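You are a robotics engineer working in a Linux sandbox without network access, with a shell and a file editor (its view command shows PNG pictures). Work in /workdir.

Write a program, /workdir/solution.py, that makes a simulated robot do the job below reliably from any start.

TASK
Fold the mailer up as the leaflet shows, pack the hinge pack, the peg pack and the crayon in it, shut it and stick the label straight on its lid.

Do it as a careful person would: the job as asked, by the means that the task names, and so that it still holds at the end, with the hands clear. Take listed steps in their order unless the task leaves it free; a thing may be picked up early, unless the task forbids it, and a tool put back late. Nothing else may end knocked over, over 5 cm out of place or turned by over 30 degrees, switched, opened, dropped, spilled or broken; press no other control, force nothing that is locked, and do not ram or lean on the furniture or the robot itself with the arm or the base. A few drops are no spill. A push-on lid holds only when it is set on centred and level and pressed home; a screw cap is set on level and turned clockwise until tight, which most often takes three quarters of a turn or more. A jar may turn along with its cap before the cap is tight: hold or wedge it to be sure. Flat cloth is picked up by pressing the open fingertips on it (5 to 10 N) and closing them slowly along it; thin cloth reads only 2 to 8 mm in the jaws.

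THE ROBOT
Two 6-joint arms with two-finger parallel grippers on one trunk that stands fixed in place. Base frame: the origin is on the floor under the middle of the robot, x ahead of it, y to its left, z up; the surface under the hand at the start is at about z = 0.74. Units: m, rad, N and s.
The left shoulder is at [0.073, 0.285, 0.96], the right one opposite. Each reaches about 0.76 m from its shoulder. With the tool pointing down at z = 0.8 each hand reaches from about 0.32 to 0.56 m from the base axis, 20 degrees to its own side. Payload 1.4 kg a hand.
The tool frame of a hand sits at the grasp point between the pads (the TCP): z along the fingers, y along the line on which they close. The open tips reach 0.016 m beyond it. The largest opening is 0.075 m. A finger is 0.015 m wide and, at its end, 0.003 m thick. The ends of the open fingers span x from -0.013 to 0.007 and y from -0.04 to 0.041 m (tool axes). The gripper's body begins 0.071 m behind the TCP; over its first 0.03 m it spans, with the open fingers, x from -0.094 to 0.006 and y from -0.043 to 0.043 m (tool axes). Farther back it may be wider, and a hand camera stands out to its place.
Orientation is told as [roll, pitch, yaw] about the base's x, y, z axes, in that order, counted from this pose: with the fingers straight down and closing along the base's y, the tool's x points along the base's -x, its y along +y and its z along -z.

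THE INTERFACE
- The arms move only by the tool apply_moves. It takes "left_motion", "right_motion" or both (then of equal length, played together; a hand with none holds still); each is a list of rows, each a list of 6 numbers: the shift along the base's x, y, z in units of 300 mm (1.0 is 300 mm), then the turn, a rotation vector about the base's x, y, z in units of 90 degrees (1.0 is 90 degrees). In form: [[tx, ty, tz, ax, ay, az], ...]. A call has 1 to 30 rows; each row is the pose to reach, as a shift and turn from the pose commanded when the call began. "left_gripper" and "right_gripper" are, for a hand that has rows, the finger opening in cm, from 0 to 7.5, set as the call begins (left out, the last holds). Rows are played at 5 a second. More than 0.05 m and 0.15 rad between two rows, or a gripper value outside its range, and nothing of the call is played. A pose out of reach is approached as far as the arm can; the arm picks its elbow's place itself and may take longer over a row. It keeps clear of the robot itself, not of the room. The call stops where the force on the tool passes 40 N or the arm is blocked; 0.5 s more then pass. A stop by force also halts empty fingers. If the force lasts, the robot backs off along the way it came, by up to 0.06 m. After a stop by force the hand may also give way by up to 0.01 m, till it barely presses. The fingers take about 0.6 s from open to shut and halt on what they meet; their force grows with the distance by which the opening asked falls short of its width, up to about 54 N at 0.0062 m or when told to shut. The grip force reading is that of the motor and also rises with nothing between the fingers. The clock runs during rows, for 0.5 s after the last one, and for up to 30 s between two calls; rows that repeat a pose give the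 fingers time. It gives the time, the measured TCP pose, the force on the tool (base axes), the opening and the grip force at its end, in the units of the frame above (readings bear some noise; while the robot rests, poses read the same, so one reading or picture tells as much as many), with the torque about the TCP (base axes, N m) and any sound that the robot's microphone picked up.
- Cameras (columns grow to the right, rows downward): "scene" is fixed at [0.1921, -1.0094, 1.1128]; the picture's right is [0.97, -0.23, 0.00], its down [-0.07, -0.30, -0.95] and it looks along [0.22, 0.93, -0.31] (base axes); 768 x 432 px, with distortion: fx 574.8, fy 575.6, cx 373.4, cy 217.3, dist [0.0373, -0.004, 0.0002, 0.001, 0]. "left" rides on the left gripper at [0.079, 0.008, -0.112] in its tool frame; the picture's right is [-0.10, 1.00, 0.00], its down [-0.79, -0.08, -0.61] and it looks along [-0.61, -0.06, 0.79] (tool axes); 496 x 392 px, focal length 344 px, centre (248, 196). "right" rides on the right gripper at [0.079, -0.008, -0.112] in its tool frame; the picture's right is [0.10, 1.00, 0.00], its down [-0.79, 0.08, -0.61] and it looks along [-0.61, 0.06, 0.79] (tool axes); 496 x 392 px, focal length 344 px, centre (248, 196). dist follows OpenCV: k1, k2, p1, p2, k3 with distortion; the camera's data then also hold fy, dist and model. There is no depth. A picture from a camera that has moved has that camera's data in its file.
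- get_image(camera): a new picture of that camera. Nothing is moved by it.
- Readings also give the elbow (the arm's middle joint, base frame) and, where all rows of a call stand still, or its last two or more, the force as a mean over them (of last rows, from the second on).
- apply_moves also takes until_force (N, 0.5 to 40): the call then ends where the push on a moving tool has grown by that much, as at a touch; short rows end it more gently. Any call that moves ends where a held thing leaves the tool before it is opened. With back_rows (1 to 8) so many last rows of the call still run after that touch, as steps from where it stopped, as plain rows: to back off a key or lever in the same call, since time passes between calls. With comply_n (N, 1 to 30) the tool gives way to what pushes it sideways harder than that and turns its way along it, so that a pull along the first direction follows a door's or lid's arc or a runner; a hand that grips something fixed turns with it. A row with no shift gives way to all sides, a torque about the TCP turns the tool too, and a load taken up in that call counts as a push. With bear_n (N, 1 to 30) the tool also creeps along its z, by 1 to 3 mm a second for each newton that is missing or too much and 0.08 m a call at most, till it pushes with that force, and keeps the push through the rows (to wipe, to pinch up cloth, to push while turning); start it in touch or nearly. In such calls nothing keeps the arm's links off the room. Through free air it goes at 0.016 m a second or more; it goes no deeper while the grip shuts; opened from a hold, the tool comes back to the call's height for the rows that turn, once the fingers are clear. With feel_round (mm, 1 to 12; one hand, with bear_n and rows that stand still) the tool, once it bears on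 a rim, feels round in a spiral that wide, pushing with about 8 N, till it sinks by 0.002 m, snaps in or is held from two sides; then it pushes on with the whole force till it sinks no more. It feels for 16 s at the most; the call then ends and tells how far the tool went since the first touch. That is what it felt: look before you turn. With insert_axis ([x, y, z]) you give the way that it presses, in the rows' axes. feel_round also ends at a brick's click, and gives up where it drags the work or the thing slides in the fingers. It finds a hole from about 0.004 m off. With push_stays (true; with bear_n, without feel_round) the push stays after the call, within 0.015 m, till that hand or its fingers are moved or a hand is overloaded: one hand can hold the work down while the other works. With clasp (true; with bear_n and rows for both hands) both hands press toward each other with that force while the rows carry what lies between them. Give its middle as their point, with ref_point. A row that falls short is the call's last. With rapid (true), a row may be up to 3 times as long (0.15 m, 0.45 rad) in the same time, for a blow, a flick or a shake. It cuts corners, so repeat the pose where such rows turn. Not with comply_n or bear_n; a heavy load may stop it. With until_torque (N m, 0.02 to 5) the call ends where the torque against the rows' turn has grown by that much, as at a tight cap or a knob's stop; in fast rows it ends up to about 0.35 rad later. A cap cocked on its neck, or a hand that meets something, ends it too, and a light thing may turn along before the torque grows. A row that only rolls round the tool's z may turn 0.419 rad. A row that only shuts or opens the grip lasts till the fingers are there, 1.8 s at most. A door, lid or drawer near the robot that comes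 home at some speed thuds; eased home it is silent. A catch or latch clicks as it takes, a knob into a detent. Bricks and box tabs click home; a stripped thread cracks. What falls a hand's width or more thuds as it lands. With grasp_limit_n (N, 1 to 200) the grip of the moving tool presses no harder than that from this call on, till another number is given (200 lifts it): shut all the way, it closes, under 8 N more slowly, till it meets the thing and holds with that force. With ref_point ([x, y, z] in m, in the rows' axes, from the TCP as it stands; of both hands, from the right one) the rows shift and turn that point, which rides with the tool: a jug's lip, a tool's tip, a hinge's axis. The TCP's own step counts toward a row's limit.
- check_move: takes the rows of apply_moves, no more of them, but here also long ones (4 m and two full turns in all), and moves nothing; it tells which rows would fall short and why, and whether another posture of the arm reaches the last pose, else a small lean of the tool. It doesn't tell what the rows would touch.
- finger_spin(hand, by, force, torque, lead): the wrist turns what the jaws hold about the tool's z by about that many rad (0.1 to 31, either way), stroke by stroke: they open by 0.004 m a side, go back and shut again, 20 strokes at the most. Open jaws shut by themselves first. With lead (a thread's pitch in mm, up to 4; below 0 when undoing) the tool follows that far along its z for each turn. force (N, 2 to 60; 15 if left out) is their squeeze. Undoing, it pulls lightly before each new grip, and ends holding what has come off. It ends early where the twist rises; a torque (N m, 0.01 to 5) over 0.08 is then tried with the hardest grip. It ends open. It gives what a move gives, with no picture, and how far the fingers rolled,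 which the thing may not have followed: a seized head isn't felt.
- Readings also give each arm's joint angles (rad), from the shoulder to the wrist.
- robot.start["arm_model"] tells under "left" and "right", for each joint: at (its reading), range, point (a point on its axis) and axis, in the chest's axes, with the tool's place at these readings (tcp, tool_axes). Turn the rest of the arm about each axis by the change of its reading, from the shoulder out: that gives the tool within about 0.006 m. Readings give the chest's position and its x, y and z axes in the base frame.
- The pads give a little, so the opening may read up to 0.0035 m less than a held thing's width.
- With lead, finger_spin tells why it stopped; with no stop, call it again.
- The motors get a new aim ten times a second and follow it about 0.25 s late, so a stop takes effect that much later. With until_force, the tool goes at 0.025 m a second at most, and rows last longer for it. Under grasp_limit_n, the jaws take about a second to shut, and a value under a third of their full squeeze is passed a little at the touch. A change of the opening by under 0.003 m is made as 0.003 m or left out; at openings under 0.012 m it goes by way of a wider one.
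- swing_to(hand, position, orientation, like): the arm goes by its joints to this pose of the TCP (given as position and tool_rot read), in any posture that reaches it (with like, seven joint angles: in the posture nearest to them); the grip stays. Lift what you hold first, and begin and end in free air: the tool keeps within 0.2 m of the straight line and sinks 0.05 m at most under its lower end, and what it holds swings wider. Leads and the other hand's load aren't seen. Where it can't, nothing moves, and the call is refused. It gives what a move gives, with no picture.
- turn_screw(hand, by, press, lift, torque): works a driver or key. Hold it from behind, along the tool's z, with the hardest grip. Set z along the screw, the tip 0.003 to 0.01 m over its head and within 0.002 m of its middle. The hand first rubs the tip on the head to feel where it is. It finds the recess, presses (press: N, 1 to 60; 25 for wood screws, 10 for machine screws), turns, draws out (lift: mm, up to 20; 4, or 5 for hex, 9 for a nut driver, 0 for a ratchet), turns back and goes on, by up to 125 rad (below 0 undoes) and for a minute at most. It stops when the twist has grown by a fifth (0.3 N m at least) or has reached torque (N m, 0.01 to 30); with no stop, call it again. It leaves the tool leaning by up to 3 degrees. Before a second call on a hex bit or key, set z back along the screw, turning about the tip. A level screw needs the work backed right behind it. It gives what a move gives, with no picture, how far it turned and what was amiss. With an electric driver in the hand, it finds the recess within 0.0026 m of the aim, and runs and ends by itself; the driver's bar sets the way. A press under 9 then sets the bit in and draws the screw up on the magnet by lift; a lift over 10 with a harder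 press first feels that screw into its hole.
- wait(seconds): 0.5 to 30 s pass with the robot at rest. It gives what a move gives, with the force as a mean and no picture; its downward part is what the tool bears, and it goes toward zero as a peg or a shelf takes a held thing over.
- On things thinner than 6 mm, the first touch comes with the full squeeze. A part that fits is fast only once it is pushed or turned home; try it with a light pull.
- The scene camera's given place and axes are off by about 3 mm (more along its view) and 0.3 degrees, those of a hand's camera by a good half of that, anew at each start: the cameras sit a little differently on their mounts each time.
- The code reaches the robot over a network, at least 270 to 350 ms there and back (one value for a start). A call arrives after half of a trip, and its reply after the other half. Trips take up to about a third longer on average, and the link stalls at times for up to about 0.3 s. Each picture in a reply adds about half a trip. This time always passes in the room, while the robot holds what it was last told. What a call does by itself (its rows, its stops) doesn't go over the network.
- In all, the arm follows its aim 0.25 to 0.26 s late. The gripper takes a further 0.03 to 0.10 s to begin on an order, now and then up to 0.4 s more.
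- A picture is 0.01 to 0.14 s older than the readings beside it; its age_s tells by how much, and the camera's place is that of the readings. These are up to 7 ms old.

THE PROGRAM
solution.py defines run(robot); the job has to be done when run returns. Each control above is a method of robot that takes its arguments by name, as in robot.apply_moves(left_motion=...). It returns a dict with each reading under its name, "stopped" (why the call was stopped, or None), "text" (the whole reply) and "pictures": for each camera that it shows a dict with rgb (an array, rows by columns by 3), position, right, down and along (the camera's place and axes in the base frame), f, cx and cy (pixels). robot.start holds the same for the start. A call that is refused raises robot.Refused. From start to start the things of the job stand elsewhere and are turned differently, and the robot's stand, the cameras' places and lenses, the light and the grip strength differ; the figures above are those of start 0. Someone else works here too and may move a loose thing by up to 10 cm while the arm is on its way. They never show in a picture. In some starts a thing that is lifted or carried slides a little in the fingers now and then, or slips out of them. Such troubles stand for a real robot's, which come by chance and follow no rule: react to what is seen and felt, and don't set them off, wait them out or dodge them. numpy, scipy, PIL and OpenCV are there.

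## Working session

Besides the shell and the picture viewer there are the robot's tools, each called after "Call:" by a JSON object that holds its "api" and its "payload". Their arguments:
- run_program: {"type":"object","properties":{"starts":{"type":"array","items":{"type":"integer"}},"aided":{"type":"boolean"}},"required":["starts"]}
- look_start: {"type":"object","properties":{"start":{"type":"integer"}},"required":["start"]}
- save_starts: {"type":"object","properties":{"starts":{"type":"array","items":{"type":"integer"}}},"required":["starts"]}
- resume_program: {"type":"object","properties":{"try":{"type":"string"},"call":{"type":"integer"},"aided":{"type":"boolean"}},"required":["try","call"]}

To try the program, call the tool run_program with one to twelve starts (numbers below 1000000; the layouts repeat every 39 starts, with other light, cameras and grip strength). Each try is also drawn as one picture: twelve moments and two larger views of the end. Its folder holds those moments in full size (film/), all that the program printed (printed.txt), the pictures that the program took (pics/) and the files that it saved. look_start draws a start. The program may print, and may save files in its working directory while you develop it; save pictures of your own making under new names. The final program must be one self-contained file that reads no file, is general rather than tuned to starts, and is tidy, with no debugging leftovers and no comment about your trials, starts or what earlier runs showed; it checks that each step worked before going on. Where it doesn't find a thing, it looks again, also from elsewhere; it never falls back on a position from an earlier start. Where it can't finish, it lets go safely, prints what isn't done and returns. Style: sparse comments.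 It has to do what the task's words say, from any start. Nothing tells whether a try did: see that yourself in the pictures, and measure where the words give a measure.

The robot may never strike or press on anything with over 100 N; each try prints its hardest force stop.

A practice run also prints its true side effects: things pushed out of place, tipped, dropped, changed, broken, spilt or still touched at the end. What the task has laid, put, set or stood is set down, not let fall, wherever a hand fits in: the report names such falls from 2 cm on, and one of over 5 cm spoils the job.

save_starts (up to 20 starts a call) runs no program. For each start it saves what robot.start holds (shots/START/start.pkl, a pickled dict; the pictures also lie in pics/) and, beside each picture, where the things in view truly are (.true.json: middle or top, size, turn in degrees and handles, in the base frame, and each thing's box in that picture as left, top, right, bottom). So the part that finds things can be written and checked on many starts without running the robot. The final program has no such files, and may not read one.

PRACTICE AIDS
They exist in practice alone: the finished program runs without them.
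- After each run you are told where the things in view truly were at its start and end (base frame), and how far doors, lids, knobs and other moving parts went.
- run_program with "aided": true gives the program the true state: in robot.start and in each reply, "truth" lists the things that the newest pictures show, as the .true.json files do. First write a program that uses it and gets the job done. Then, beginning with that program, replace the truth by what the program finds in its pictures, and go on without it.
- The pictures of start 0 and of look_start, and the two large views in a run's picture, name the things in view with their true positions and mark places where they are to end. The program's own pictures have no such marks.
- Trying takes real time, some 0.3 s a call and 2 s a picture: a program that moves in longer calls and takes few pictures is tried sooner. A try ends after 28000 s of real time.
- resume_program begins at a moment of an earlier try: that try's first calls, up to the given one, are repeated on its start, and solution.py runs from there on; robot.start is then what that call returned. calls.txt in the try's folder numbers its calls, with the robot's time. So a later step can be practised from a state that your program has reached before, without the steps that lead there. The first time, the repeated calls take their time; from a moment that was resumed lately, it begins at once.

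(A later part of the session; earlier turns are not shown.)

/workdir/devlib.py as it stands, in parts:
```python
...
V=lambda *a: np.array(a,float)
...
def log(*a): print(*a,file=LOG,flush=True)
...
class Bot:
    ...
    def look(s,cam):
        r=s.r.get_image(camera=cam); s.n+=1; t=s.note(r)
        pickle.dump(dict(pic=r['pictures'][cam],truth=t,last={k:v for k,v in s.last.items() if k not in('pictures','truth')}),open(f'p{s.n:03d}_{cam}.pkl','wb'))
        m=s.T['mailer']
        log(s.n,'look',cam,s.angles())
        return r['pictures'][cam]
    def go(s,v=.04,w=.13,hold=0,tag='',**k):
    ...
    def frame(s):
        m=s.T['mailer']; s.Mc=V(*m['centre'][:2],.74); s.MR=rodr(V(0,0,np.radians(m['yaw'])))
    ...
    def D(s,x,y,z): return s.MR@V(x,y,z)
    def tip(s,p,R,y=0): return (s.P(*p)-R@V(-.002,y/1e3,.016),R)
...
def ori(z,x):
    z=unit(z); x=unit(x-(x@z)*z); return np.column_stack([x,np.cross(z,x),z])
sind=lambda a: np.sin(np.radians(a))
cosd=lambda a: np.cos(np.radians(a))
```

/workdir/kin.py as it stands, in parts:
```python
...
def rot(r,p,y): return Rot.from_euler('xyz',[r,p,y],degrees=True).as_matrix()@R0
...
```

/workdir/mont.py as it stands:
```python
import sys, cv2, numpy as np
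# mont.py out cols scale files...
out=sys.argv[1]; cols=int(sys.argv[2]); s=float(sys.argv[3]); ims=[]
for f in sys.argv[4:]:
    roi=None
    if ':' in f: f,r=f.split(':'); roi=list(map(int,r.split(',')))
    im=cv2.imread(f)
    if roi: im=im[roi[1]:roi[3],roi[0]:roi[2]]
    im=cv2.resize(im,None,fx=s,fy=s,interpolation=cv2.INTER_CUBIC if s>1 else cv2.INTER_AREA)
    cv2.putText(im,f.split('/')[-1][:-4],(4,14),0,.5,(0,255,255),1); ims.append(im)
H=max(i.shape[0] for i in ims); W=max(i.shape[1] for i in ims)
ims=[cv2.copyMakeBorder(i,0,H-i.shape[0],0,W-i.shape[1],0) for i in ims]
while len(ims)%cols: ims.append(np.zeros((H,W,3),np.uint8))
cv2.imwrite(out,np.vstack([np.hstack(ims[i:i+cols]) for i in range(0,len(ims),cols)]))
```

Call:
{"api": "run_program", "payload": {"starts": [36], "aided": true}}

```text
start 36: the program ran to its end; ended at 68 s after 32 calls; force stops 0; side effects: sp box is still touched; sp box right front ear is still touched; picture: runs/005_start36/film.png
truly, at the start (base frame, m): mailer middle [0.348, 0.011, 0.741], turned -83.0 degrees; hinge pack middle [0.46, 0.251, 0.75], turned -120.0 degrees; mailer inside top [0.352, 0.012, 0.743], turned -83.0 degrees; peg pack middle [0.359, 0.314, 0.749], turned 60.0 degrees; crayon middle [0.468, -0.382, 0.749], turned -22.0 degrees; label middle [0.588, -0.335, 0.815], turned -99.0 degrees; mailer left outer wall middle [0.332, 0.138, 0.741], turned to -0.0 degrees (shut 90.0, open 0.0); mailer left wall top middle [0.328, 0.17, 0.741], turned to 0.0 degrees (shut 90.0, open 0.0); mailer left front ear middle [0.252, 0.119, 0.741], turned to -0.0 degrees (shut 90.0, open 0.0); mailer left inner wall middle [0.324, 0.202, 0.741], turned to 0.0 degrees (shut 90.0, open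 0.0); mailer left back ear middle [0.414, 0.139, 0.741], turned to 0.0 degrees (shut 90.0, open 0.0); mailer front wall middle [0.266, 0.001, 0.741], turned to -0.0 degrees (shut 90.0, open 0.0); mailer right front ear middle [0.281, -0.116, 0.741], turned to -0.0 degrees (shut 90.0, open 0.0); mailer right wall top middle [0.367, -0.147, 0.741], turned to 0.0 degrees (shut 90.0, open 0.0); mailer right outer wall middle [0.363, -0.115, 0.741], turned to -0.0 degrees (shut 90.0, open 0.0); mailer right inner wall middle [0.371, -0.179, 0.741], turned to 0.0 degrees (shut 90.0, open 0.0)
truly, at the end (base frame, m): mailer middle [0.348, 0.011, 0.741], turned -83.0 degrees; hinge pack middle [0.46, 0.251, 0.75], turned -120.0 degrees; mailer inside top [0.352, 0.011, 0.743], turned -83.0 degrees; peg pack middle [0.359, 0.314, 0.749], turned 60.0 degrees; crayon middle [0.468, -0.382, 0.749], turned -22.0 degrees; label middle [0.588, -0.335, 0.815], turned -99.0 degrees; mailer right front ear middle [0.281, -0.117, 0.741], turned to -0.0 degrees (shut 90.0, open 0.0); mailer front wall middle [0.266, 0.001, 0.741], turned to -0.0 degrees (shut 90.0, open 0.0); mailer right outer wall middle [0.363, -0.116, 0.741], turned to -0.0 degrees (shut 90.0, open 0.0); mailer right wall top middle [0.367, -0.148, 0.741], turned to -0.0 degrees (shut 90.0, open 0.0); mailer left outer wall middle [0.332, 0.138, 0.741], turned to 0.0 degrees (shut 90.0, open 0.0); mailer right inner wall middle [0.371, -0.179, 0.741], turned to 0.0 degrees (shut 90.0, open 0.0); mailer left front ear middle [0.252, 0.119, 0.742], turned to 0.0 degrees (shut 90.0, open 0.0); mailer back wall middle [0.43, 0.021, 0.741], turned to -0.0 degrees (shut 90.0, open 0.0); mailer left wall top middle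 [0.328, 0.17, 0.741], turned to -0.0 degrees (shut 90.0, open 0.0); mailer left back ear middle [0.415, 0.139, 0.742], turned to 0.0 degrees (shut 90.0, open 0.0)
truly, parts that move: mailer left outer wall turns from 90 (shut) to 0 (open) degrees: -0 at the start, -0 to -0 on the way, 0 at the end; mailer left wall top turns from 90 (shut) to 0 (open) degrees: 0 at the start, 0 to 0 on the way, -0 at the end; mailer left front ear turns from 90 (shut) to 0 (open) degrees: -0 at the start, -0 to -0 on the way, 0 at the end; mailer left inner wall turns from 90 (shut) to 0 (open) degrees: 0 at the start, 0 to 0 on the way, 0 at the end; mailer left back ear turns from 90 (shut) to 0 (open) degrees: 0 at the start, 0 to 0 on the way, 0 at the end; mailer front wall turns from 90 (shut) to 0 (open) degrees: -0 at the start, -0 to -0 on the way, -0 at the end; mailer right front ear turns from 90 (shut) to 0 (open) degrees: -0 at the start, -0 to -0 on the way, -0 at the end; mailer right wall top turns from 90 (shut) to 0 (open) degrees: 0 at the start, 0 to 0 on the way, -0 at the end
```

```bash
cd /workdir; d=$(ls -d runs/* | tail -1); cat $d/log.txt | cut -c1-300; ls $d/pics/*png | xargs -n1 basename | tr '\n' ' '
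```

```text
1  t 1.7 l [0.3204 0.0543 0.8165] d[-0.2  1.   1.4] dR[ 0.1 -0.6  0.1] F[0.8, -0.5, 0.7] g0.0 r [ 0.2902 -0.1608  0.815 ] d[1.5 1.9 1.9] dR[-0.2 -0.3 -0.3] F[-1.0, 1.4, 1.3] g0.0  M[0.348, 0.011, 0.741] -83.0 t0 
2 look right M[0.348, 0.011, 0.741] -83.0 t0 
3  t 4.2 l [0.3217 0.0522 0.7586] d[ 1.1 -1.1 11.5] dR[-0.4  0.1  0.2] F[-1.5, 3.2, 7.8] g0.0 r [ 0.2895 -0.1627  0.7554] d[ 0.8 -0.   4.3] dR[-0.2 -0.2 -0.3] F[1.0, -1.9, 4.4] g0.0  M[0.348, 0.011, 0.741] -83.0 t0 
4 look right M[0.348, 0.011, 0.741] -83.0 t0 
5 push t 6.5 r [ 0.2894 -0.1552  0.7557] d[  2.9 -10.4   3.6] dR[-2.1 -0.3 -1.2] F[0.6, -5.7, 6.7] g0.0  M[0.348, 0.011, 0.741] -83.0 t0 
6 look right M[0.348, 0.011, 0.741] -83.0 t0 
7 up t 8.7 r [ 0.2867 -0.146   0.7629] d[ 0.4 -3.2 -4.2] dR[-1.  -0.4 -0.1] F[-0.1, -0.8, -0.6] g0.0  M[0.348, 0.011, 0.741] -83.0 t0 
8 look right M[0.348, 0.011, 0.741] -83.0 t0 
9 look scene M[0.348, 0.011, 0.741] -83.0 t0 
10 arc45 t 11.4 r [ 0.2856 -0.1322  0.7724] d[ 0.7 -0.8 -3. ] dR[-0.9 -0.1 -0.2] F[-0.4, -0.4, -0.6] g0.0  M[0.348, 0.011, 0.741] -83.0 t0 
11 look right M[0.348, 0.011, 0.741] -83.0 t0 
12 back t 13.7 r [ 0.2866 -0.1378  0.759 ] d[0.9 0.1 1.1] dR[-0.5 -0.1 -0.3] F[0.1, 0.5, 0.8] g0.0  M[0.348, 0.011, 0.741] -83.0 t0 
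13 look right M[0.348, 0.011, 0.741] -83.0 t0 
14 arc90 t 16.8 r [ 0.2777 -0.1062  0.7885] d[-4.  -1.1 -2.1] dR[-0.1  0.8 -0.1] F[0.2, 0.3, -1.2] g0.0  M[0.348, 0.011, 0.741] -83.0 t0 
15 look right M[0.348, 0.011, 0.741] -83.0 t0 
16 back t 20.1 r [ 0.2872 -0.1395  0.7598] d[ 1.5 -1.6  1.9] dR[-0.5 -0.1 -0.3] F[0.2, 0.5, 0.6] g0.0  M[0.348, 0.011, 0.741] -83.0 t0 
17 look right M[0.348, 0.011, 0.741] -83.0 t0 
18 arc120 t 23.7 r [ 0.2783 -0.0882  0.7895] d[-1.1 -1.3  2.2] dR[ 0.1  0.2 -0.1] F[-0.6, -0.6, 0.4] g0.0  M[0.348, 0.011, 0.741] -83.0 t0 
19 look right M[0.348, 0.011, 0.741] -83.0 t0 
20 back t 27.5 r [ 0.286  -0.1377  0.7584] d[0.3 0.2 0.5] dR[-0.4 -0.  -0.3] F[-0.6, -0.3, -0.1] g0.0  M[0.348, 0.011, 0.741] -83.0 t0 
21 look right M[0.348, 0.011, 0.741] -83.0 t0 
22 arc150 t 31.7 r [ 0.2755 -0.0741  0.7758] d[-2.2 -1.4  0.6] dR[-0.   0.3 -0. ] F[-0.7, -0.1, 0.2] g0.0  M[0.348, 0.011, 0.741] -83.0 t0 
23 look right M[0.348, 0.011, 0.741] -83.0 t0 
24 back t 36.2 r [ 0.2858 -0.1384  0.7581] d[ 0.1 -0.5  0.2] dR[-0.4 -0.  -0.3] F[0.8, 0.2, 1.0] g0.0  M[0.348, 0.011, 0.741] -83.0 t0 
25 look right M[0.348, 0.011, 0.741] -83.0 t0 
26 arc170 t 40.9 r [ 0.276  -0.0676  0.7649] d[-1.  -0.1  1.1] dR[0.1 0.1 0. ] F[-0.2, -0.2, 1.2] g0.0  M[0.348, 0.011, 0.741] -83.0 t0 
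27 look right M[0.348, 0.011, 0.741] -83.0 t0 
28 back t 45.7 r [ 0.2868 -0.1372  0.7586] d[1.1 0.7 0.7] dR[-0.5 -0.1 -0.3] F[-0.7, 0.6, 0.7] g0.0  M[0.348, 0.011, 0.741] -83.0 t0 
29 look right M[0.348, 0.011, 0.741] -83.0 t0 
30 look right M[0.348, 0.011, 0.741] -83.0 t0 
31 look scene M[0.348, 0.011, 0.741] -83.0 t0 
000_left.png 000_right.png 000_scene.png 002_right.png 004_right.png 007_right.png 009_right.png 010_scene.png 012_right.png 014_right.png 017_right.png 019_right.png 022_right.png 024_right.png 027_right.png 029_right.png 032_right.png 034_right.png 038_right.png 039_scene.png 
```

```bash
cd /workdir/runs/005_start36/pics; python3 /workdir/mont.py /workdir/v/a.png 4 2 004_right.png:150,70,350,220 007_right.png:150,70,350,220 009_right.png:150,70,350,220 010_scene.png:330,150,530,300
```

```text
(no output)
```

View /workdir/v/a.png

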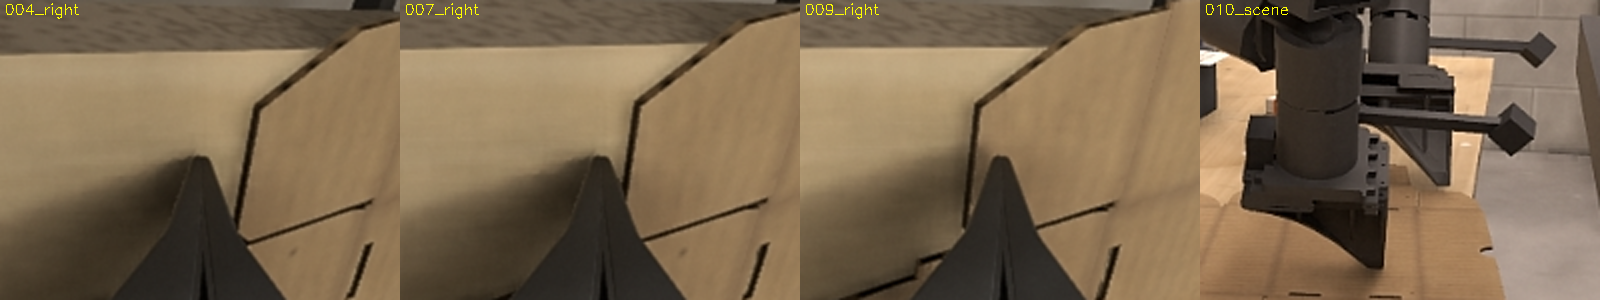

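```bash
cd /workdir; cat > solution.py <<'E'
import sys; sys.path.insert(0,'/workdir')
from devlib import *
def run(robot):
    b=Bot(robot); b.frame()
    RL=ori(b.D(.35,0,-1),b.D(0,-1,0))
    b.go(left=b.tip((-40,-20,60),RL),left_gripper=0,right_gripper=0,right=b.tip((156,-78,60),RL))
    b.go(left=b.tip((-40,-20,-12),RL),v=.015)
    for tilt in (35,20,50):
        RR=ori(b.D(-sind(tilt),0,-cosd(tilt)),b.D(0,-1,0))
        b.go(right=[b.tip((156,-78,30),RR)])
        b.go(right=b.tip((156,-78,0),RR),v=.01)
        b.go(right=b.tip((128,-78,1),RR),v=.005,tag='push');b.look('right')
        for z in (4,7,10,14): b.go(right=b.tip((128,-78,z),RR),v=.002,tag='up');b.look('right')
        if b.T['mailer right front ear']['now']>5: break
    else: return
    def arc(a,r=36): return b.tip((95+r*cosd(a)+3*sind(a),-78,1.5+r*sind(a)-3*cosd(a)),RR)
    for top in (45,90,120,150,170):
        b.go(right=[arc(a) for a in range(20,top+1,10)],tag=f'arc{top}');b.look('right')
        b.go(right=[arc(a) for a in range(top,19,-10)]+[arc(14)],tag='back');b.look('right')
    r=robot.wait(seconds=20); b.look('right'); b.look('scene')
E
cat > lg <<'E'
#!/bin/bash
# lg [n-th last run] : show log
d=$(ls -d /workdir/runs/* | tail -${1:-1} | head -1); echo $d; cut -c1-${2:-260} $d/log.txt
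E
chmod +x lg
```

```text
(no output)
```

Call:
{"api": "run_program", "payload": {"starts": [36], "aided": true}}

```text
start 36: the program ran to its end; ended at 90 s after 49 calls; force stops 0; side effects: sp box is still touched; picture: runs/006_start36/film.png
truly, at the start (base frame, m): mailer middle [0.348, 0.011, 0.741], turned -83.0 degrees; hinge pack middle [0.46, 0.251, 0.75], turned -120.0 degrees; mailer inside top [0.352, 0.012, 0.743], turned -83.0 degrees; peg pack middle [0.359, 0.314, 0.749], turned 60.0 degrees; crayon middle [0.468, -0.382, 0.749], turned -22.0 degrees; label middle [0.588, -0.335, 0.815], turned -99.0 degrees; mailer left outer wall middle [0.332, 0.138, 0.741], turned to -0.0 degrees (shut 90.0, open 0.0); mailer left wall top middle [0.328, 0.17, 0.741], turned to 0.0 degrees (shut 90.0, open 0.0); mailer left front ear middle [0.252, 0.119, 0.741], turned to -0.0 degrees (shut 90.0, open 0.0); mailer left inner wall middle [0.324, 0.202, 0.741], turned to 0.0 degrees (shut 90.0, open 0.0); mailer left back ear middle [0.414, 0.139, 0.741], turned to 0.0 degrees (shut 90.0, open 0.0); mailer front wall middle [0.266, 0.001, 0.741], turned to -0.0 degrees (shut 90.0, open 0.0); mailer right front ear middle [0.281, -0.116, 0.741], turned to -0.0 degrees (shut 90.0, open 0.0); mailer right wall top middle [0.367, -0.147, 0.741], turned to 0.0 degrees (shut 90.0, open 0.0); mailer right outer wall middle [0.363, -0.115, 0.741], turned to -0.0 degrees (shut 90.0, open 0.0); mailer right inner wall middle [0.371, -0.179, 0.741], turned to 0.0 degrees (shut 90.0, open 0.0)
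truly, at the end (base frame, m): mailer middle [0.348, 0.011, 0.741], turned -83.0 degrees; hinge pack middle [0.46, 0.251, 0.75], turned -120.0 degrees; mailer inside top [0.352, 0.011, 0.743], turned -83.0 degrees; peg pack middle [0.359, 0.314, 0.749], turned 60.0 degrees; crayon middle [0.468, -0.382, 0.749], turned -22.0 degrees; label middle [0.588, -0.335, 0.815], turned -99.0 degrees; mailer right front ear middle [0.281, -0.117, 0.742], turned to 0.1 degrees (shut 90.0, open 0.0); mailer front wall middle [0.266, 0.0, 0.742], turned to 0.0 degrees (shut 90.0, open 0.0); mailer right outer wall middle [0.364, -0.116, 0.741], turned to 0.0 degrees (shut 90.0, open 0.0); mailer left outer wall middle [0.333, 0.137, 0.741], turned to 0.0 degrees (shut 90.0, open 0.0); mailer right wall top middle [0.367, -0.148, 0.741], turned to -0.0 degrees (shut 90.0, open 0.0); mailer left front ear middle [0.253, 0.118, 0.742], turned to 0.0 degrees (shut 90.0, open 0.0); mailer right inner wall middle [0.371, -0.18, 0.742], turned to 0.0 degrees (shut 90.0, open 0.0); mailer back wall middle [0.431, 0.021, 0.742], turned to 0.0 degrees (shut 90.0, open 0.0); mailer left wall top middle [0.329, 0.169, 0.741], turned to -0.0 degrees (shut 90.0, open 0.0); mailer left back ear middle [0.415, 0.138, 0.742], turned to 0.0 degrees (shut 90.0, open 0.0)
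truly, parts that move: mailer left outer wall turns from 90 (shut) to 0 (open) degrees: -0 at the start, -0 to -0 on the way, 0 at the end; mailer left wall top turns from 90 (shut) to 0 (open) degrees: 0 at the start, 0 to 0 on the way, -0 at the end; mailer left front ear turns from 90 (shut) to 0 (open) degrees: -0 at the start, -0 to -0 on the way, 0 at the end; mailer left inner wall turns from 90 (shut) to 0 (open) degrees: 0 at the start, 0 to 0 on the way, -0 at the end; mailer left back ear turns from 90 (shut) to 0 (open) degrees: 0 at the start, 0 to 0 on the way, 0 at the end; mailer front wall turns from 90 (shut) to 0 (open) degrees: -0 at the start, -0 to -0 on the way, 0 at the end; mailer right front ear turns from 90 (shut) to 0 (open) degrees: -0 at the start, -0 to 5.7 on the way, 0.1 at the end; mailer right wall top turns from 90 (shut) to 0 (open) degrees: 0 at the start, 0 to 0 on the way, -0 at the end
```

```bash
cd /workdir; ./lg
```

```text
/workdir/runs/006_start36
1  t 1.7 l [0.3198 0.0539 0.8163] d[-0.8  0.6  1.2] dR[ 0.1 -0.4 -0.5] F[0.3, 0.1, 0.6] g0.0 r [ 0.2886 -0.146   0.8176] d[1.6 2.3 2.5] dR[ 0.3 -0.1 -0. ] F[-0.6, 1.1, 1.4] g0.0  M[0.348, 0.011, 0.741] -83.0 t0 
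2  t 3.7 l [0.3212 0.0518 0.7585] d[ 0.6 -1.5 15.4] dR[-0.4  0.1 -0.1] F[-1.4, 3.5, 9.7] g0.0  M[0.348, 0.011, 0.741] -83.0 t0 
3  t 6.2 r [ 0.2882 -0.1622  0.7841] d[-0.5  0.5  1. ] dR[-0.4 -0.  -0.3] F[-0.7, 0.9, 0.4] g0.0  M[0.348, 0.011, 0.741] -83.0 t0 
4  t 7.7 r [ 0.2883 -0.1617  0.7551] d[-0.4  1.   2. ] dR[-0.1  0.1 -0. ] F[-0.3, -2.6, 5.5] g0.0  M[0.348, 0.011, 0.741] -83.0 t0 
5 push t 9.8 r [ 0.289  -0.1489  0.7556] d[  3.7 -14.    1.5] dR[-2.1  0.  -1.1] F[1.3, -9.6, 9.4] g0.0  M[0.348, 0.011, 0.741] -83.0 t0 
6 look right M[0.348, 0.011, 0.741] -83.0 t0 
7 up t 11.6 r [ 0.2889 -0.1488  0.7558] d[  3.6 -13.9  -1.3] dR[-2.4 -0.  -0.9] F[1.1, -8.7, 4.7] g0.0  M[0.348, 0.011, 0.741] -83.0 t0 
8 look right M[0.348, 0.011, 0.741] -83.0 t0 
9 up t 13.5 r [ 0.2889 -0.1488  0.7559] d[  3.6 -13.9  -4.2] dR[-2.6 -0.2 -0.8] F[1.7, -7.1, 3.3] g0.0  M[0.348, 0.011, 0.741] -83.0 t0 
10 look right M[0.348, 0.011, 0.741] -83.0 t0 
11 up t 15.4 r [ 0.2888 -0.1487  0.7561] d[  3.5 -13.8  -7. ] dR[-3.1 -0.4 -0.6] F[2.4, -5.6, 0.5] g0.0  M[0.348, 0.011, 0.741] -83.0 t0 
12 look right M[0.348, 0.011, 0.741] -83.0 t0 
13 up t 17.3 r [ 0.2848 -0.1393  0.7626] d[-0.5 -4.4 -4.5] dR[-1.2 -0.   0.6] F[0.9, -1.0, 0.6] g0.0  M[0.348, 0.011, 0.741] -83.0 t0 
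14 look right M[0.348, 0.011, 0.741] -83.0 t0 
15  t 19.3 r [ 0.2862 -0.1608  0.7849] d[-2.1 -1.8 -0.1] dR[0.2 0.3 0.2] F[0.5, -0.1, -0.8] g0.0  M[0.348, 0.011, 0.741] -83.0 t0 
16  t 20.8 r [ 0.2885 -0.1596  0.7577] d[ 0.2 -0.6  2.7] dR[ 0.3 -0.1  0.2] F[0.1, -0.6, 0.0] g0.0  M[0.348, 0.011, 0.741] -83.0 t0 
17 push t 22.9 r [ 0.2836 -0.1453  0.7566] d[ -1.3 -14.1   0.6] dR[-3.2  0.2  0. ] F[-0.3, -7.0, 5.6] g0.0  M[0.348, 0.011, 0.741] -83.0 t0 
18 look right M[0.348, 0.011, 0.741] -83.0 t0 
19 up t 24.9 r [ 0.2837 -0.1454  0.7567] d[ -1.2 -14.2  -2.3] dR[-3.2  0.2  0. ] F[-0.1, -4.2, 2.5] g0.0  M[0.348, 0.011, 0.741] -83.0 t0 
20 look right M[0.348, 0.011, 0.741] -83.0 t0 
21 up t 26.8 r [ 0.2837 -0.1454  0.7569] d[ -1.2 -14.2  -5.1] dR[-3.2  0.2  0. ] F[1.1, -2.9, 0.6] g0.0  M[0.348, 0.011, 0.741] -83.0 t0 
22 look right M[0.348, 0.011, 0.741] -83.0 t0 
23 up t 28.7 r [ 0.2837 -0.1454  0.7581] d[ -1.2 -14.2  -6.9] dR[-3.1  0.1  0. ] F[0.5, -3.5, -1.4] g0.0  M[0.348, 0.011, 0.741] -83.0 t0 rfe=1
24 look right M[0.348, 0.011, 0.741] -83.0 t0 rfe=1
25 up t 30.6 r [ 0.2838 -0.1454  0.7621] d[ -1.1 -14.2  -6.9] dR[-3.1  0.1  0. ] F[-0.1, -2.1, -1.1] g0.0  M[0.348, 0.011, 0.741] -83.0 t0 rfe=6
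26 look right M[0.348, 0.011, 0.741] -83.0 t0 rfe=6
27 arc45 t 32.8 r [ 0.2816 -0.1366  0.7726] d[-2.8 -8.8 -4.8] dR[-2.1  0.4  0.5] F[0.2, -0.6, -1.3] g0.0  M[0.348, 0.011, 0.741] -83.0 t0 
28 look right M[0.348, 0.011, 0.741] -83.0 t0 
29 back t 35.0 r [ 0.2855 -0.1344  0.7638] d[ 0.3 -0.5  1.5] dR[-0.6 -0.2 -0.1] F[-0.5, -0.6, 0.5] g0.0  M[0.348, 0.011, 0.741] -83.0 t0 
30 look right M[0.348, 0.011, 0.741] -83.0 t0 
31 arc90 t 38.1 r [ 0.2804 -0.1024  0.7902] d[-0.8 -0.9 -2.3] dR[-0.   0.2  0.1] F[-0.9, -0.8, -0.1] g0.0  M[0.348, 0.011, 0.741] -83.0 t0 
32 look right M[0.348, 0.011, 0.741] -83.0 t0 
33 back t 41.4 r [ 0.2864 -0.1328  0.7642] d[1.2 1.1 1.9] dR[-0.4 -0.3 -0.1] F[-0.8, 0.6, 0.3] g0.0  M[0.348, 0.011, 0.741] -83.0 t0 
34 look right M[0.348, 0.011, 0.741] -83.0 t0 
35 arc120 t 45.1 r [ 0.2774 -0.084   0.7901] d[-1.6 -0.8  0.9] dR[0.1 0.2 0.2] F[0.5, -0.2, 0.6] g0.0  M[0.348, 0.011, 0.741] -83.0 t0 
36 look right M[0.348, 0.011, 0.741] -83.0 t0 
37 back t 49.0 r [ 0.286  -0.1328  0.7642] d[0.8 1.1 1.9] dR[-0.4 -0.3 -0.1] F[-0.1, 0.7, 0.0] g0.0  M[0.348, 0.011, 0.741] -83.0 t0 
38 look right M[0.348, 0.011, 0.741] -83.0 t0 
39 arc150 t 53.3 r [ 0.2751 -0.0699  0.7791] d[-2.1 -0.9  2. ] dR[0.1 0.3 0.2] F[0.0, -0.2, 0.4] g0.0  M[0.348, 0.011, 0.741] -83.0 t0 
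40 look right M[0.348, 0.011, 0.741] -83.0 t0 
41 back t 57.7 r [ 0.2871 -0.1323  0.7646] d[1.9 1.6 2.3] dR[-0.4 -0.3 -0.1] F[0.4, 0.0, 0.4] g0.0  M[0.348, 0.011, 0.741] -83.0 t0 
42 look right M[0.348, 0.011, 0.741] -83.0 t0 
43 arc170 t 62.4 r [ 0.275  -0.0649  0.7674] d[-1.6 -1.1  1.7] dR[0.2 0.3 0.2] F[-0.8, -0.5, 0.9] g0.0  M[0.348, 0.011, 0.741] -83.0 t0 
44 look right M[0.348, 0.011, 0.741] -83.0 t0 
45 back t 67.3 r [ 0.286  -0.133   0.7648] d[0.8 0.9 2.5] dR[-0.4 -0.3 -0.1] F[0.4, -0.1, 0.4] g0.0  M[0.348, 0.011, 0.741] -83.0 t0 
46 look right M[0.348, 0.011, 0.741] -83.0 t0 
47 look right M[0.348, 0.011, 0.741] -83.0 t0 
48 look scene M[0.348, 0.011, 0.741] -83.0 t0 
```

```bash
cd /workdir; cat > solution.py <<'E'
import sys; sys.path.insert(0,'/workdir')
from devlib import *
def run(robot):
    b=Bot(robot); b.frame()
    RL=ori(b.D(.35,0,-1),b.D(0,-1,0))
    b.go(left=b.tip((-40,-20,60),RL),left_gripper=0,right_gripper=7.5,right=b.tip((156,-78,60),RL))
    b.go(left=b.tip((-40,-20,-14),RL),v=.015)
    ang=lambda: b.T['mailer right front ear']['now']
    for tilt in (10,25,40):
        RR=ori(b.D(-sind(tilt),0,-cosd(tilt)),b.D(0,-1,0))
        tp=lambda p: b.tip(p,RR,-37.5)
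        def arc(a,r=33): return tp((95+r*cosd(a)+3*sind(a),-78,1.5+r*sind(a)-3*cosd(a)))
        b.go(right=[tp((152,-78,30))])
        b.go(right=tp((152,-78,-1)),v=.01); b.look('right')
        b.go(right=tp((126,-78,0)),v=.005,tag='push');b.look('right')
        for a in (15,25,35,45,55): 
            b.go(right=arc(a),v=.002,tag=f'up{a}')
            if a>25 and ang()<3: break
        else: break
    else: return
    b.look('right')
    for top in (55,90,120,150,170):
        b.go(right=[arc(a) for a in range(50,top+1,10)],tag=f'arc{top}')
        b.go(right=[arc(a) for a in range(top,19,-10)]+[arc(14)],tag='back');b.look('right')
    r=robot.wait(seconds=20); b.look('right'); b.look('scene')
E
```

```text
(no output)
```

Call:
{"api": "run_program", "payload": {"starts": [36], "aided": true}}

```text
start 36: the program ran to its end; ended at 72 s after 31 calls; force stops 0; side effects: sp box is still touched; picture: runs/007_start36/film.png
truly, at the start (base frame, m): mailer middle [0.348, 0.011, 0.741], turned -83.0 degrees; hinge pack middle [0.46, 0.251, 0.75], turned -120.0 degrees; mailer inside top [0.352, 0.012, 0.743], turned -83.0 degrees; peg pack middle [0.359, 0.314, 0.749], turned 60.0 degrees; crayon middle [0.468, -0.382, 0.749], turned -22.0 degrees; label middle [0.588, -0.335, 0.815], turned -99.0 degrees; mailer left outer wall middle [0.332, 0.138, 0.741], turned to -0.0 degrees (shut 90.0, open 0.0); mailer left wall top middle [0.328, 0.17, 0.741], turned to 0.0 degrees (shut 90.0, open 0.0); mailer left front ear middle [0.252, 0.119, 0.741], turned to -0.0 degrees (shut 90.0, open 0.0); mailer left inner wall middle [0.324, 0.202, 0.741], turned to 0.0 degrees (shut 90.0, open 0.0); mailer left back ear middle [0.414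, 0.139, 0.741], turned to 0.0 degrees (shut 90.0, open 0.0); mailer front wall middle [0.266, 0.001, 0.741], turned to -0.0 degrees (shut 90.0, open 0.0); mailer right front ear middle [0.281, -0.116, 0.741], turned to -0.0 degrees (shut 90.0, open 0.0); mailer right wall top middle [0.367, -0.147, 0.741], turned to 0.0 degrees (shut 90.0, open 0.0); mailer right outer wall middle [0.363, -0.115, 0.741], turned to -0.0 degrees (shut 90.0, open 0.0); mailer right inner wall middle [0.371, -0.179, 0.741], turned to 0.0 degrees (shut 90.0, open 0.0)
truly, at the end (base frame, m): mailer middle [0.348, 0.011, 0.741], turned -83.0 degrees; hinge pack middle [0.46, 0.251, 0.75], turned -120.0 degrees; mailer inside top [0.351, 0.011, 0.743], turned -83.0 degrees; peg pack middle [0.359, 0.314, 0.749], turned 60.0 degrees; crayon middle [0.468, -0.382, 0.749], turned -22.0 degrees; label middle [0.588, -0.335, 0.815], turned -99.0 degrees; mailer right front ear middle [0.28, -0.117, 0.743], turned to 4.6 degrees (shut 90.0, open 0.0); mailer front wall middle [0.265, 0.001, 0.741], turned to -0.0 degrees (shut 90.0, open 0.0); mailer left outer wall middle [0.333, 0.137, 0.741], turned to 0.0 degrees (shut 90.0, open 0.0); mailer right outer wall middle [0.362, -0.116, 0.741], turned to 0.0 degrees (shut 90.0, open 0.0); mailer left front ear middle [0.253, 0.119, 0.742], turned to 0.0 degrees (shut 90.0, open 0.0); mailer right wall top middle [0.366, -0.148, 0.742], turned to -0.0 degrees (shut 90.0, open 0.0); mailer back wall middle [0.43, 0.02, 0.741], turned to -0.0 degrees (shut 90.0, open 0.0); mailer left wall top middle [0.329, 0.169, 0.742], turned to -0.0 degrees (shut 90.0, open 0.0); mailer left back ear middle [0.415, 0.138, 0.742], turned to 0.0 degrees (shut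 90.0, open 0.0); mailer right inner wall middle [0.37, -0.18, 0.742], turned to 0.0 degrees (shut 90.0, open 0.0)
truly, parts that move: mailer left outer wall turns from 90 (shut) to 0 (open) degrees: -0 at the start, -0 to -0 on the way, 0 at the end; mailer left wall top turns from 90 (shut) to 0 (open) degrees: 0 at the start, 0 to 0 on the way, -0 at the end; mailer left front ear turns from 90 (shut) to 0 (open) degrees: -0 at the start, -0 to -0 on the way, 0 at the end; mailer left inner wall turns from 90 (shut) to 0 (open) degrees: 0 at the start, 0 to 0 on the way, -0 at the end; mailer left back ear turns from 90 (shut) to 0 (open) degrees: 0 at the start, 0 to 0 on the way, 0 at the end; mailer front wall turns from 90 (shut) to 0 (open) degrees: -0 at the start, -0 to -0 on the way, -0 at the end; mailer right front ear turns from 90 (shut) to 0 (open) degrees: -0 at the start, -0 to 19.9 on the way, 4.6 at the end; mailer right wall top turns from 90 (shut) to 0 (open) degrees: 0 at the start, 0 to 0 on the way, -0 at the end
```

```bash
cd /workdir; ./lg | sed 's/M\[0.348, 0.011, 0.741\] -83.0 t0//'
```

```text
/workdir/runs/007_start36
1  t 1.7 l [0.3204 0.0543 0.8165] d[-0.2  1.   1.4] dR[ 0.1 -0.6  0.1] F[0.9, -0.5, 0.6] g0.0 r [ 0.2884 -0.1461  0.8175] d[1.4 2.2 2.4] dR[ 0.4 -0.1 -0. ] F[-0.7, 1.3, 1.5] g0.075   
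2  t 3.6 l [0.3208 0.052  0.7582] d[ 0.2 -1.3 17.1] dR[-0.8  0.4  0.2] F[-2.1, 4.4, 11.5] g0.0   
3  t 5.4 r [ 0.2827 -0.1163  0.7919] d[-0.3 -0.6 -0.4] dR[-0.4  0.5 -0.4] F[1.5, 0.4, -0.5] g0.075   
4  t 7.1 r [ 0.2832 -0.1147  0.7634] d[0.2 1.  2.1] dR[-0.1 -0.2 -0.2] F[-0.4, 0.0, 0.9] g0.075   
5 look right  
6 push t 9.8 r [ 0.2806 -0.1031  0.7611] d[  0.8 -13.2  -1.2] dR[-2.7 -0.4 -0.1] F[0.0, -2.9, 1.3] g0.075   
7 look right  
8 up15 t 12.1 r [ 0.281  -0.103   0.7638] d[  1.  -11.4  -5.6] dR[-2.8 -0.3 -0.1] F[1.3, -2.7, -0.2] g0.075   rfe=3
9 up25 t 13.6 r [ 0.2809 -0.1026  0.7696] d[  1.1 -12.5  -5.4] dR[-2.8 -0.3 -0. ] F[0.5, -2.9, -1.7] g0.075   rfe=9
10 up35 t 15.1 r [ 0.2805 -0.1015  0.7735] d[  1.  -13.8  -6.7] dR[-3.2 -0.3 -0. ] F[0.8, -2.4, -1.0] g0.075   rfe=14
11 up45 t 16.6 r [ 0.2797 -0.1002  0.7783] d[  0.6 -15.8  -6.7] dR[-3.4 -0.3 -0. ] F[0.3, -2.4, -1.0] g0.075   rfe=20
12 up55 t 18.1 r [ 0.2767 -0.0869  0.786 ] d[-1.9 -6.5 -3.1] dR[-1.6  0.3 -0. ] F[0.1, -0.3, -0.3] g0.075  M[0.347, 0.011, 0.741] -83.0 t0 rfe=4
13 look right M[0.347, 0.011, 0.741] -83.0 t0 rfe=4
14 arc55 t 19.8 r [ 0.2794 -0.0848  0.7866] d[ 0.5 -2.3 -0.5] dR[-0.9 -0.2 -0.2] F[0.1, 0.5, -0.1] g0.075  M[0.347, 0.011, 0.741] -83.0 t0 rfe=4
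15 back t 21.6 r [ 0.2816 -0.0903  0.7703] d[1.6 1.3 1.5] dR[-0.4 -0.4 -0.4] F[0.5, 0.0, 0.7] g0.075  M[0.347, 0.011, 0.741] -83.0 t0 rfe=4
16 look right M[0.347, 0.011, 0.741] -83.0 t0 rfe=4
17 arc90 t 24.1 r [ 0.2775 -0.0637  0.7953] d[ 1.1 -1.6 -1.5] dR[-0.1 -0.2 -0.1] F[-1.0, -0.5, -0.1] g0.075  M[0.347, 0.011, 0.741] -83.0 t0 rfe=4
18 back t 26.8 r [ 0.2806 -0.0921  0.7706] d[ 0.6 -0.5  1.8] dR[-0.3 -0.4 -0.4] F[0.8, 0.5, -0.4] g0.075  M[0.347, 0.011, 0.741] -83.0 t0 rfe=4
19 look right M[0.347, 0.011, 0.741] -83.0 t0 rfe=4
20 arc120 t 29.8 r [ 0.273  -0.0468  0.7939] d[-1.3 -1.5  0.1] dR[ 0.1  0.  -0.1] F[-1.0, -0.6, -0.1] g0.075  M[0.347, 0.011, 0.741] -83.0 t0 rfe=4
21 back t 33.1 r [ 0.2812 -0.0913  0.7717] d[1.2 0.3 2.9] dR[-0.3 -0.3 -0.4] F[-0.1, 0.7, 0.7] g0.075  M[0.347, 0.011, 0.741] -83.0 t0 rfe=4
22 look right M[0.347, 0.011, 0.741] -83.0 t0 rfe=4
23 arc150 t 36.7 r [ 0.2709 -0.0346  0.7845] d[-1.8 -2.3  1.6] dR[ 0.   0.4 -0.1] F[-0.5, -0.3, 0.6] g0.075  M[0.347, 0.011, 0.741] -83.0 t0 rfe=4
24 back t 40.6 r [ 0.2812 -0.0919  0.7719] d[ 1.2 -0.3  3.1] dR[-0.2 -0.3 -0.4] F[0.7, 0.4, 0.7] g0.075  M[0.347, 0.011, 0.741] -83.0 t0 rfe=4
25 look right M[0.347, 0.011, 0.741] -83.0 t0 rfe=4
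26 arc170 t 44.7 r [ 0.2708 -0.0272  0.7736] d[-1.3  0.2  1.1] dR[ 0.3  0.3 -0.1] F[1.2, 0.0, 0.0] g0.075  M[0.347, 0.011, 0.741] -83.0 t0 rfe=4
27 back t 49.0 r [ 0.2811 -0.091   0.7706] d[1.1 0.6 1.8] dR[-0.3 -0.3 -0.4] F[0.8, 0.3, 1.0] g0.075  M[0.347, 0.011, 0.741] -83.0 t0 rfe=4
28 look right M[0.347, 0.011, 0.741] -83.0 t0 rfe=4
29 look right  rfe=5
30 look scene  rfe=5
```

```bash
cd /workdir; cat > solution.py <<'E'
import sys; sys.path.insert(0,'/workdir')
from devlib import *
def run(robot):
    b=Bot(robot); b.frame()
    RL=ori(b.D(.35,0,-1),b.D(0,-1,0))
    b.go(left=b.tip((-40,-20,60),RL),left_gripper=0,right_gripper=7.5,right=b.tip((156,-78,60),RL))
    b.go(left=b.tip((-40,-20,-14),RL),v=.015)
    ang=lambda: b.T['mailer right front ear']['now']
    tilt=10
    RR=ori(b.D(-sind(tilt),0,-cosd(tilt)),b.D(0,-1,0))
    tp=lambda p: b.tip(p,RR,-37.5)
    def arc(a,r=33): return tp((95+r*cosd(a)+3*sind(a),-78,1.5+r*sind(a)-3*cosd(a)))
    b.go(right=[tp((152,-78,30))])
    b.go(right=tp((152,-78,-1)),v=.01); b.look('right')
    b.go(right=tp((126,-78,0)),v=.005,tag='push')
    for a,r in ((15,33),(25,34),(35,36),(42,38),(48,40),(54,41),(60,42)): 
        b.go(right=arc(a,r),v=.002,tag=f'up{a}')
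    RR=ori(b.D(-sind(30),0,-cosd(30)),b.D(0,-1,0))
    b.go(right=[tp((150,-78,35)),tp((158,-78,10)),tp((156,-78,-1))],v=.01); b.look('right')
    b.go(right=tp((126,-78,0)),v=.005,tag='under'); b.look('right')
    for top in (45,70,90,120,150,175):
        b.go(right=[arc(a,38) for a in range(15,top+1,5)],tag=f'arc{top}')
        b.go(right=[arc(a,38) for a in range(top,9,-10)]+[arc(10,38)],tag='back');b.look('right')
    for i in range(3): r=robot.wait(seconds=20); b.look('right')
    b.look('scene')
E
```

```text
(no output)
```

Call:
{"api": "run_program", "payload": {"starts": [36], "aided": true}}

```text
start 36: the program ran to its end; ended at 145 s after 43 calls; force stops 0; side effects: sp box is still touched; picture: runs/008_start36/film.png
truly, at the start (base frame, m): mailer middle [0.348, 0.011, 0.741], turned -83.0 degrees; hinge pack middle [0.46, 0.251, 0.75], turned -120.0 degrees; mailer inside top [0.352, 0.012, 0.743], turned -83.0 degrees; peg pack middle [0.359, 0.314, 0.749], turned 60.0 degrees; crayon middle [0.468, -0.382, 0.749], turned -22.0 degrees; label middle [0.588, -0.335, 0.815], turned -99.0 degrees; mailer left outer wall middle [0.332, 0.138, 0.741], turned to -0.0 degrees (shut 90.0, open 0.0); mailer left wall top middle [0.328, 0.17, 0.741], turned to 0.0 degrees (shut 90.0, open 0.0); mailer left front ear middle [0.252, 0.119, 0.741], turned to -0.0 degrees (shut 90.0, open 0.0); mailer left inner wall middle [0.324, 0.202, 0.741], turned to 0.0 degrees (shut 90.0, open 0.0); mailer left back ear middle [0.414, 0.139, 0.741], turned to 0.0 degrees (shut 90.0, open 0.0); mailer front wall middle [0.266, 0.001, 0.741], turned to -0.0 degrees (shut 90.0, open 0.0); mailer right front ear middle [0.281, -0.116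, 0.741], turned to -0.0 degrees (shut 90.0, open 0.0); mailer right wall top middle [0.367, -0.147, 0.741], turned to 0.0 degrees (shut 90.0, open 0.0); mailer right outer wall middle [0.363, -0.115, 0.741], turned to -0.0 degrees (shut 90.0, open 0.0); mailer right inner wall middle [0.371, -0.179, 0.741], turned to 0.0 degrees (shut 90.0, open 0.0)
truly, at the end (base frame, m): mailer middle [0.348, 0.01, 0.741], turned -83.0 degrees; hinge pack middle [0.46, 0.251, 0.75], turned -120.0 degrees; mailer inside top [0.352, 0.01, 0.743], turned -83.0 degrees; peg pack middle [0.359, 0.314, 0.749], turned 60.0 degrees; crayon middle [0.468, -0.382, 0.749], turned -22.0 degrees; label middle [0.588, -0.335, 0.815], turned -99.0 degrees; mailer right front ear middle [0.282, -0.118, 0.742], turned to 0.0 degrees (shut 90.0, open 0.0); mailer front wall middle [0.266, 0.0, 0.741], turned to 0.0 degrees (shut 90.0, open 0.0); mailer left outer wall middle [0.333, 0.136, 0.741], turned to 0.0 degrees (shut 90.0, open 0.0); mailer right outer wall middle [0.364, -0.117, 0.741], turned to 0.0 degrees (shut 90.0, open 0.0); mailer left front ear middle [0.253, 0.118, 0.741], turned to 0.0 degrees (shut 90.0, open 0.0); mailer right wall top middle [0.368, -0.149, 0.742], turned to -0.0 degrees (shut 90.0, open 0.0); mailer back wall middle [0.431, 0.02, 0.741], turned to -0.0 degrees (shut 90.0, open 0.0); mailer left wall top middle [0.329, 0.169, 0.742], turned to -0.0 degrees (shut 90.0, open 0.0); mailer right inner wall middle [0.372, -0.18, 0.742], turned to 0.0 degrees (shut 90.0, open 0.0); mailer left back ear middle [0.415, 0.138, 0.741], turned to 0.0 degrees (shut 90.0, open 0.0)
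truly, parts that move: mailer left outer wall turns from 90 (shut) to 0 (open) degrees: -0 at the start, -0 to -0 on the way, 0 at the end; mailer left wall top turns from 90 (shut) to 0 (open) degrees: 0 at the start, 0 to 0 on the way, -0 at the end; mailer left front ear turns from 90 (shut) to 0 (open) degrees: -0 at the start, -0 to -0 on the way, 0 at the end; mailer left inner wall turns from 90 (shut) to 0 (open) degrees: 0 at the start, 0 to 0 on the way, -0 at the end; mailer left back ear turns from 90 (shut) to 0 (open) degrees: 0 at the start, 0 to 0 on the way, 0 at the end; mailer front wall turns from 90 (shut) to 0 (open) degrees: -0 at the start, -0 to -0 on the way, 0 at the end; mailer right front ear turns from 90 (shut) to 0 (open) degrees: -0 at the start, -0 to 9.7 on the way, 0 at the end; mailer right wall top turns from 90 (shut) to 0 (open) degrees: 0 at the start, 0 to 0 on the way, -0 at the end
```

```bash
cd /workdir; ./lg | sed 's/M\[0.34., 0.011, 0.741\] -83.0 t0//'
```

```text
/workdir/runs/008_start36
1  t 1.7 l [0.3195 0.0542 0.8165] d[-1.1  0.9  1.4] dR[ 0.3 -0.5 -0.1] F[-0.3, 0.4, 0.5] g0.0 r [ 0.2876 -0.1467  0.8174] d[0.6 1.6 2.3] dR[ 0.4 -0.1 -0.1] F[-2.5, -0.5, 1.0] g0.075   
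2  t 3.6 l [0.3211 0.0519 0.7583] d[ 0.5 -1.4 17.2] dR[-0.7  0.2  0.2] F[-2.3, 4.7, 11.7] g0.0   
3  t 5.4 r [ 0.2826 -0.1163  0.792 ] d[-0.4 -0.6 -0.3] dR[-0.7  0.4 -0. ] F[1.5, 2.2, -1.2] g0.075   
4  t 7.1 r [ 0.2836 -0.1147  0.7636] d[0.6 1.  2.3] dR[-0.2 -0.2  0.1] F[-0.2, -0.5, 0.7] g0.075   
5 look right  
6 push t 9.8 r [ 0.2807 -0.1032  0.7612] d[  0.9 -13.3  -1.1] dR[-2.7 -0.5  0.2] F[0.6, -3.5, 1.2] g0.075   
7 up15 t 11.5 r [ 0.2811 -0.1032  0.7639] d[  1.1 -11.6  -5.5] dR[-3.  -0.1  0.2] F[1.4, -2.5, -0.5] g0.075   rfe=3
8 up25 t 13.3 r [ 0.2808 -0.103   0.77  ] d[  0.9 -12.   -5.4] dR[-2.8 -0.2  0.2] F[1.1, -2.4, -1.7] g0.075   rfe=10
9 up35 t 15.0 r [ 0.2801 -0.0937  0.7786] d[ 0.3 -3.6 -3.4] dR[-1.2 -0.1  0.2] F[1.0, -0.1, -0.6] g0.075   
10 up42 t 16.4 r [ 0.28   -0.0929  0.7834] d[ 0.3 -3.7 -3.6] dR[-1.1 -0.2  0.2] F[-0.3, 0.7, -1.3] g0.075   
11 up48 t 17.9 r [ 0.2801 -0.0928  0.7889] d[ 0.6 -4.9 -2.6] dR[-1.1 -0.1  0.1] F[-0.3, -0.5, -1.2] g0.075   
12 up54 t 19.4 r [ 0.2793 -0.0895  0.7918] d[ 0.1 -4.  -3.4] dR[-1.1 -0.1  0.1] F[-1.0, -0.9, -0.4] g0.075   
13 up60 t 20.9 r [ 0.2778 -0.0862  0.795 ] d[-1.1 -3.6 -3.6] dR[-1.  -0.1  0.1] F[0.1, -0.4, -0.7] g0.075   
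14  t 23.8 r [ 0.287  -0.1301  0.7743] d[ 2.4 -0.8  2.7] dR[-0.3 -0.3 -0.2] F[0.2, -1.4, 5.9] g0.0749   
15 look right  
16 under t 26.6 r [ 0.2862 -0.1241  0.7714] d[  5.2 -24.6  -1.2] dR[-5.9 -0.9 -1.6] F[1.4, -11.1, 13.0] g0.075   
17 look right  
18 arc45 t 29.4 r [ 0.2802 -0.1014  0.7946] d[-0.5 -3.9 -4.3] dR[-1.  -0.2 -0.2] F[0.6, -0.3, -1.7] g0.075   
19 back t 31.4 r [ 0.2828 -0.1053  0.7786] d[1.  1.1 0.8] dR[-0.3 -0.2 -0.2] F[-0.2, -0.4, 0.6] g0.075   
20 look right  
21 arc70 t 35.2 r [ 0.2771 -0.0859  0.8071] d[-2.  -1.5 -1.7] dR[0.  0.4 0. ] F[-0.8, -0.7, 0.4] g0.075   
22 back t 37.7 r [ 0.2819 -0.1066  0.7789] d[ 0.1 -0.2  1.1] dR[-0.3 -0.2 -0.3] F[-0.2, 0.4, 1.1] g0.075   
23 look right  
24 arc90 t 42.3 r [ 0.2771 -0.0717  0.8107] d[-0.5  0.  -1.4] dR[ 0.2  0.2 -0. ] F[-0.3, -0.6, -0.4] g0.075   
25 back t 45.2 r [ 0.2826 -0.1048  0.7791] d[0.8 1.6 1.3] dR[-0.3 -0.2 -0.3] F[-0.4, -0.9, 1.4] g0.075   
26 look right  
27 arc120 t 51.0 r [ 0.2726 -0.0536  0.8093] d[-2.6 -1.1  0.8] dR[0.  0.3 0.1] F[0.0, -0.4, -0.3] g0.075   
28 back t 54.5 r [ 0.2827 -0.1049  0.7799] d[0.9 1.5 2.1] dR[-0.3 -0.1 -0.3] F[-0.2, 0.1, 0.1] g0.075   
29 look right  
30 arc150 t 61.5 r [ 0.2709 -0.0385  0.7982] d[-2.5 -0.9  2.5] dR[ 0.   0.3 -0. ] F[-1.4, -0.3, 0.7] g0.075   
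31 back t 65.7 r [ 0.2831 -0.1044  0.7793] d[1.3 2.  1.5] dR[-0.3 -0.2 -0.3] F[0.1, 0.4, 0.6] g0.075  M[0.348, 0.01, 0.741] -83.0 t0 
32 look right M[0.348, 0.01, 0.741] -83.0 t0 
33 arc175 t 73.1 r [ 0.2714 -0.0356  0.7916] d[-1.6 -1.3  1.7] dR[ 0.2  0.3 -0. ] F[-0.3, -0.2, -0.2] g0.075  M[0.348, 0.01, 0.741] -83.0 t0 
34 arc175 t 74.6 r [ 0.2722 -0.0314  0.7823] d[-0.4  0.   1.9] dR[0.3 0.2 0.1] F[0.7, -0.7, 0.4] g0.075  M[0.348, 0.01, 0.741] -83.0 t0 
35 back t 79.1 r [ 0.283  -0.1058  0.7802] d[1.2 0.6 2.4] dR[-0.3 -0.2 -0.3] F[-1.0, -0.1, -0.8] g0.075  M[0.348, 0.01, 0.741] -83.0 t0 
36 look right M[0.348, 0.01, 0.741] -83.0 t0 
37 look right M[0.348, 0.01, 0.741] -83.0 t0 
38 look right M[0.348, 0.01, 0.741] -83.0 t0 
39 look right M[0.348, 0.01, 0.741] -83.0 t0 
40 look scene M[0.348, 0.01, 0.741] -83.0 t0 
```

```bash
cd /workdir; cat > solution.py <<'E'
import sys; sys.path.insert(0,'/workdir')
from devlib import *
def run(robot):
    b=Bot(robot); b.frame()
    RL=ori(b.D(.35,0,-1),b.D(0,-1,0))
    b.go(left=b.tip((-40,-20,60),RL),left_gripper=0,right_gripper=7.5,right=b.tip((156,-78,60),RL))
    b.go(left=b.tip((-40,-20,-16),RL),v=.015)
    ang=lambda: b.T['mailer right front ear']['now']
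    tp=lambda p: b.tip(p,RR,-37.5)
    def arc(a,r=33): return tp((95+r*cosd(a)+3*sind(a),-78,1.5+r*sind(a)-3*cosd(a)))
    for tilt,pre in ((4,22),(10,22),(0,16),(10,15)):
        RR=ori(b.D(-sind(tilt),0,-cosd(tilt)),b.D(0,-1,0))
        b.go(right=[tp((152,-78,30))])
        b.go(right=tp((152,-78,-2)),v=.01); b.look('right')
        b.go(right=tp((140-pre,-78,-1)),v=.005,tag='push')
        for a in (10,20,25,30,35,40,50): 
            b.go(right=tp((95+49*cosd(a)-4-pre,-78,6+49*sind(a))),v=.003,tag=f'up{a}')
            if ang()<a/3: break
        if ang()>4: break
    RR=ori(b.D(-sind(20),0,-cosd(20)),b.D(0,-1,0))
    b.go(right=[tp((150,-78,45)),tp((158,-78,10)),tp((156,-78,0))],v=.01); b.look('right')
    b.go(right=tp((132,-78,3)),v=.005,tag='under'); b.look('right')
    for top in (45,70,90,120,150,175):
        b.go(right=[arc(a,33) for a in range(15,top+1,10)]+[arc(top,33)],tag=f'arc{top}')
        b.go(right=[arc(a,33) for a in range(top,9,-15)]+[arc(10,33)],tag='back');b.look('right')
    for i in range(2): r=robot.wait(seconds=20); b.look('right')
    b.go(right=tp((150,-78,120)),left=b.tip((-40,-20,120),RL))
    b.go(left=(V(.33,.07,.95),rot(0,0,-90)),right=(V(.33,-.02,.93),rot(0,0,0)),left_gripper=7.5); b.look('left')
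    b.look('scene')
E
```

```text
(no output)
```

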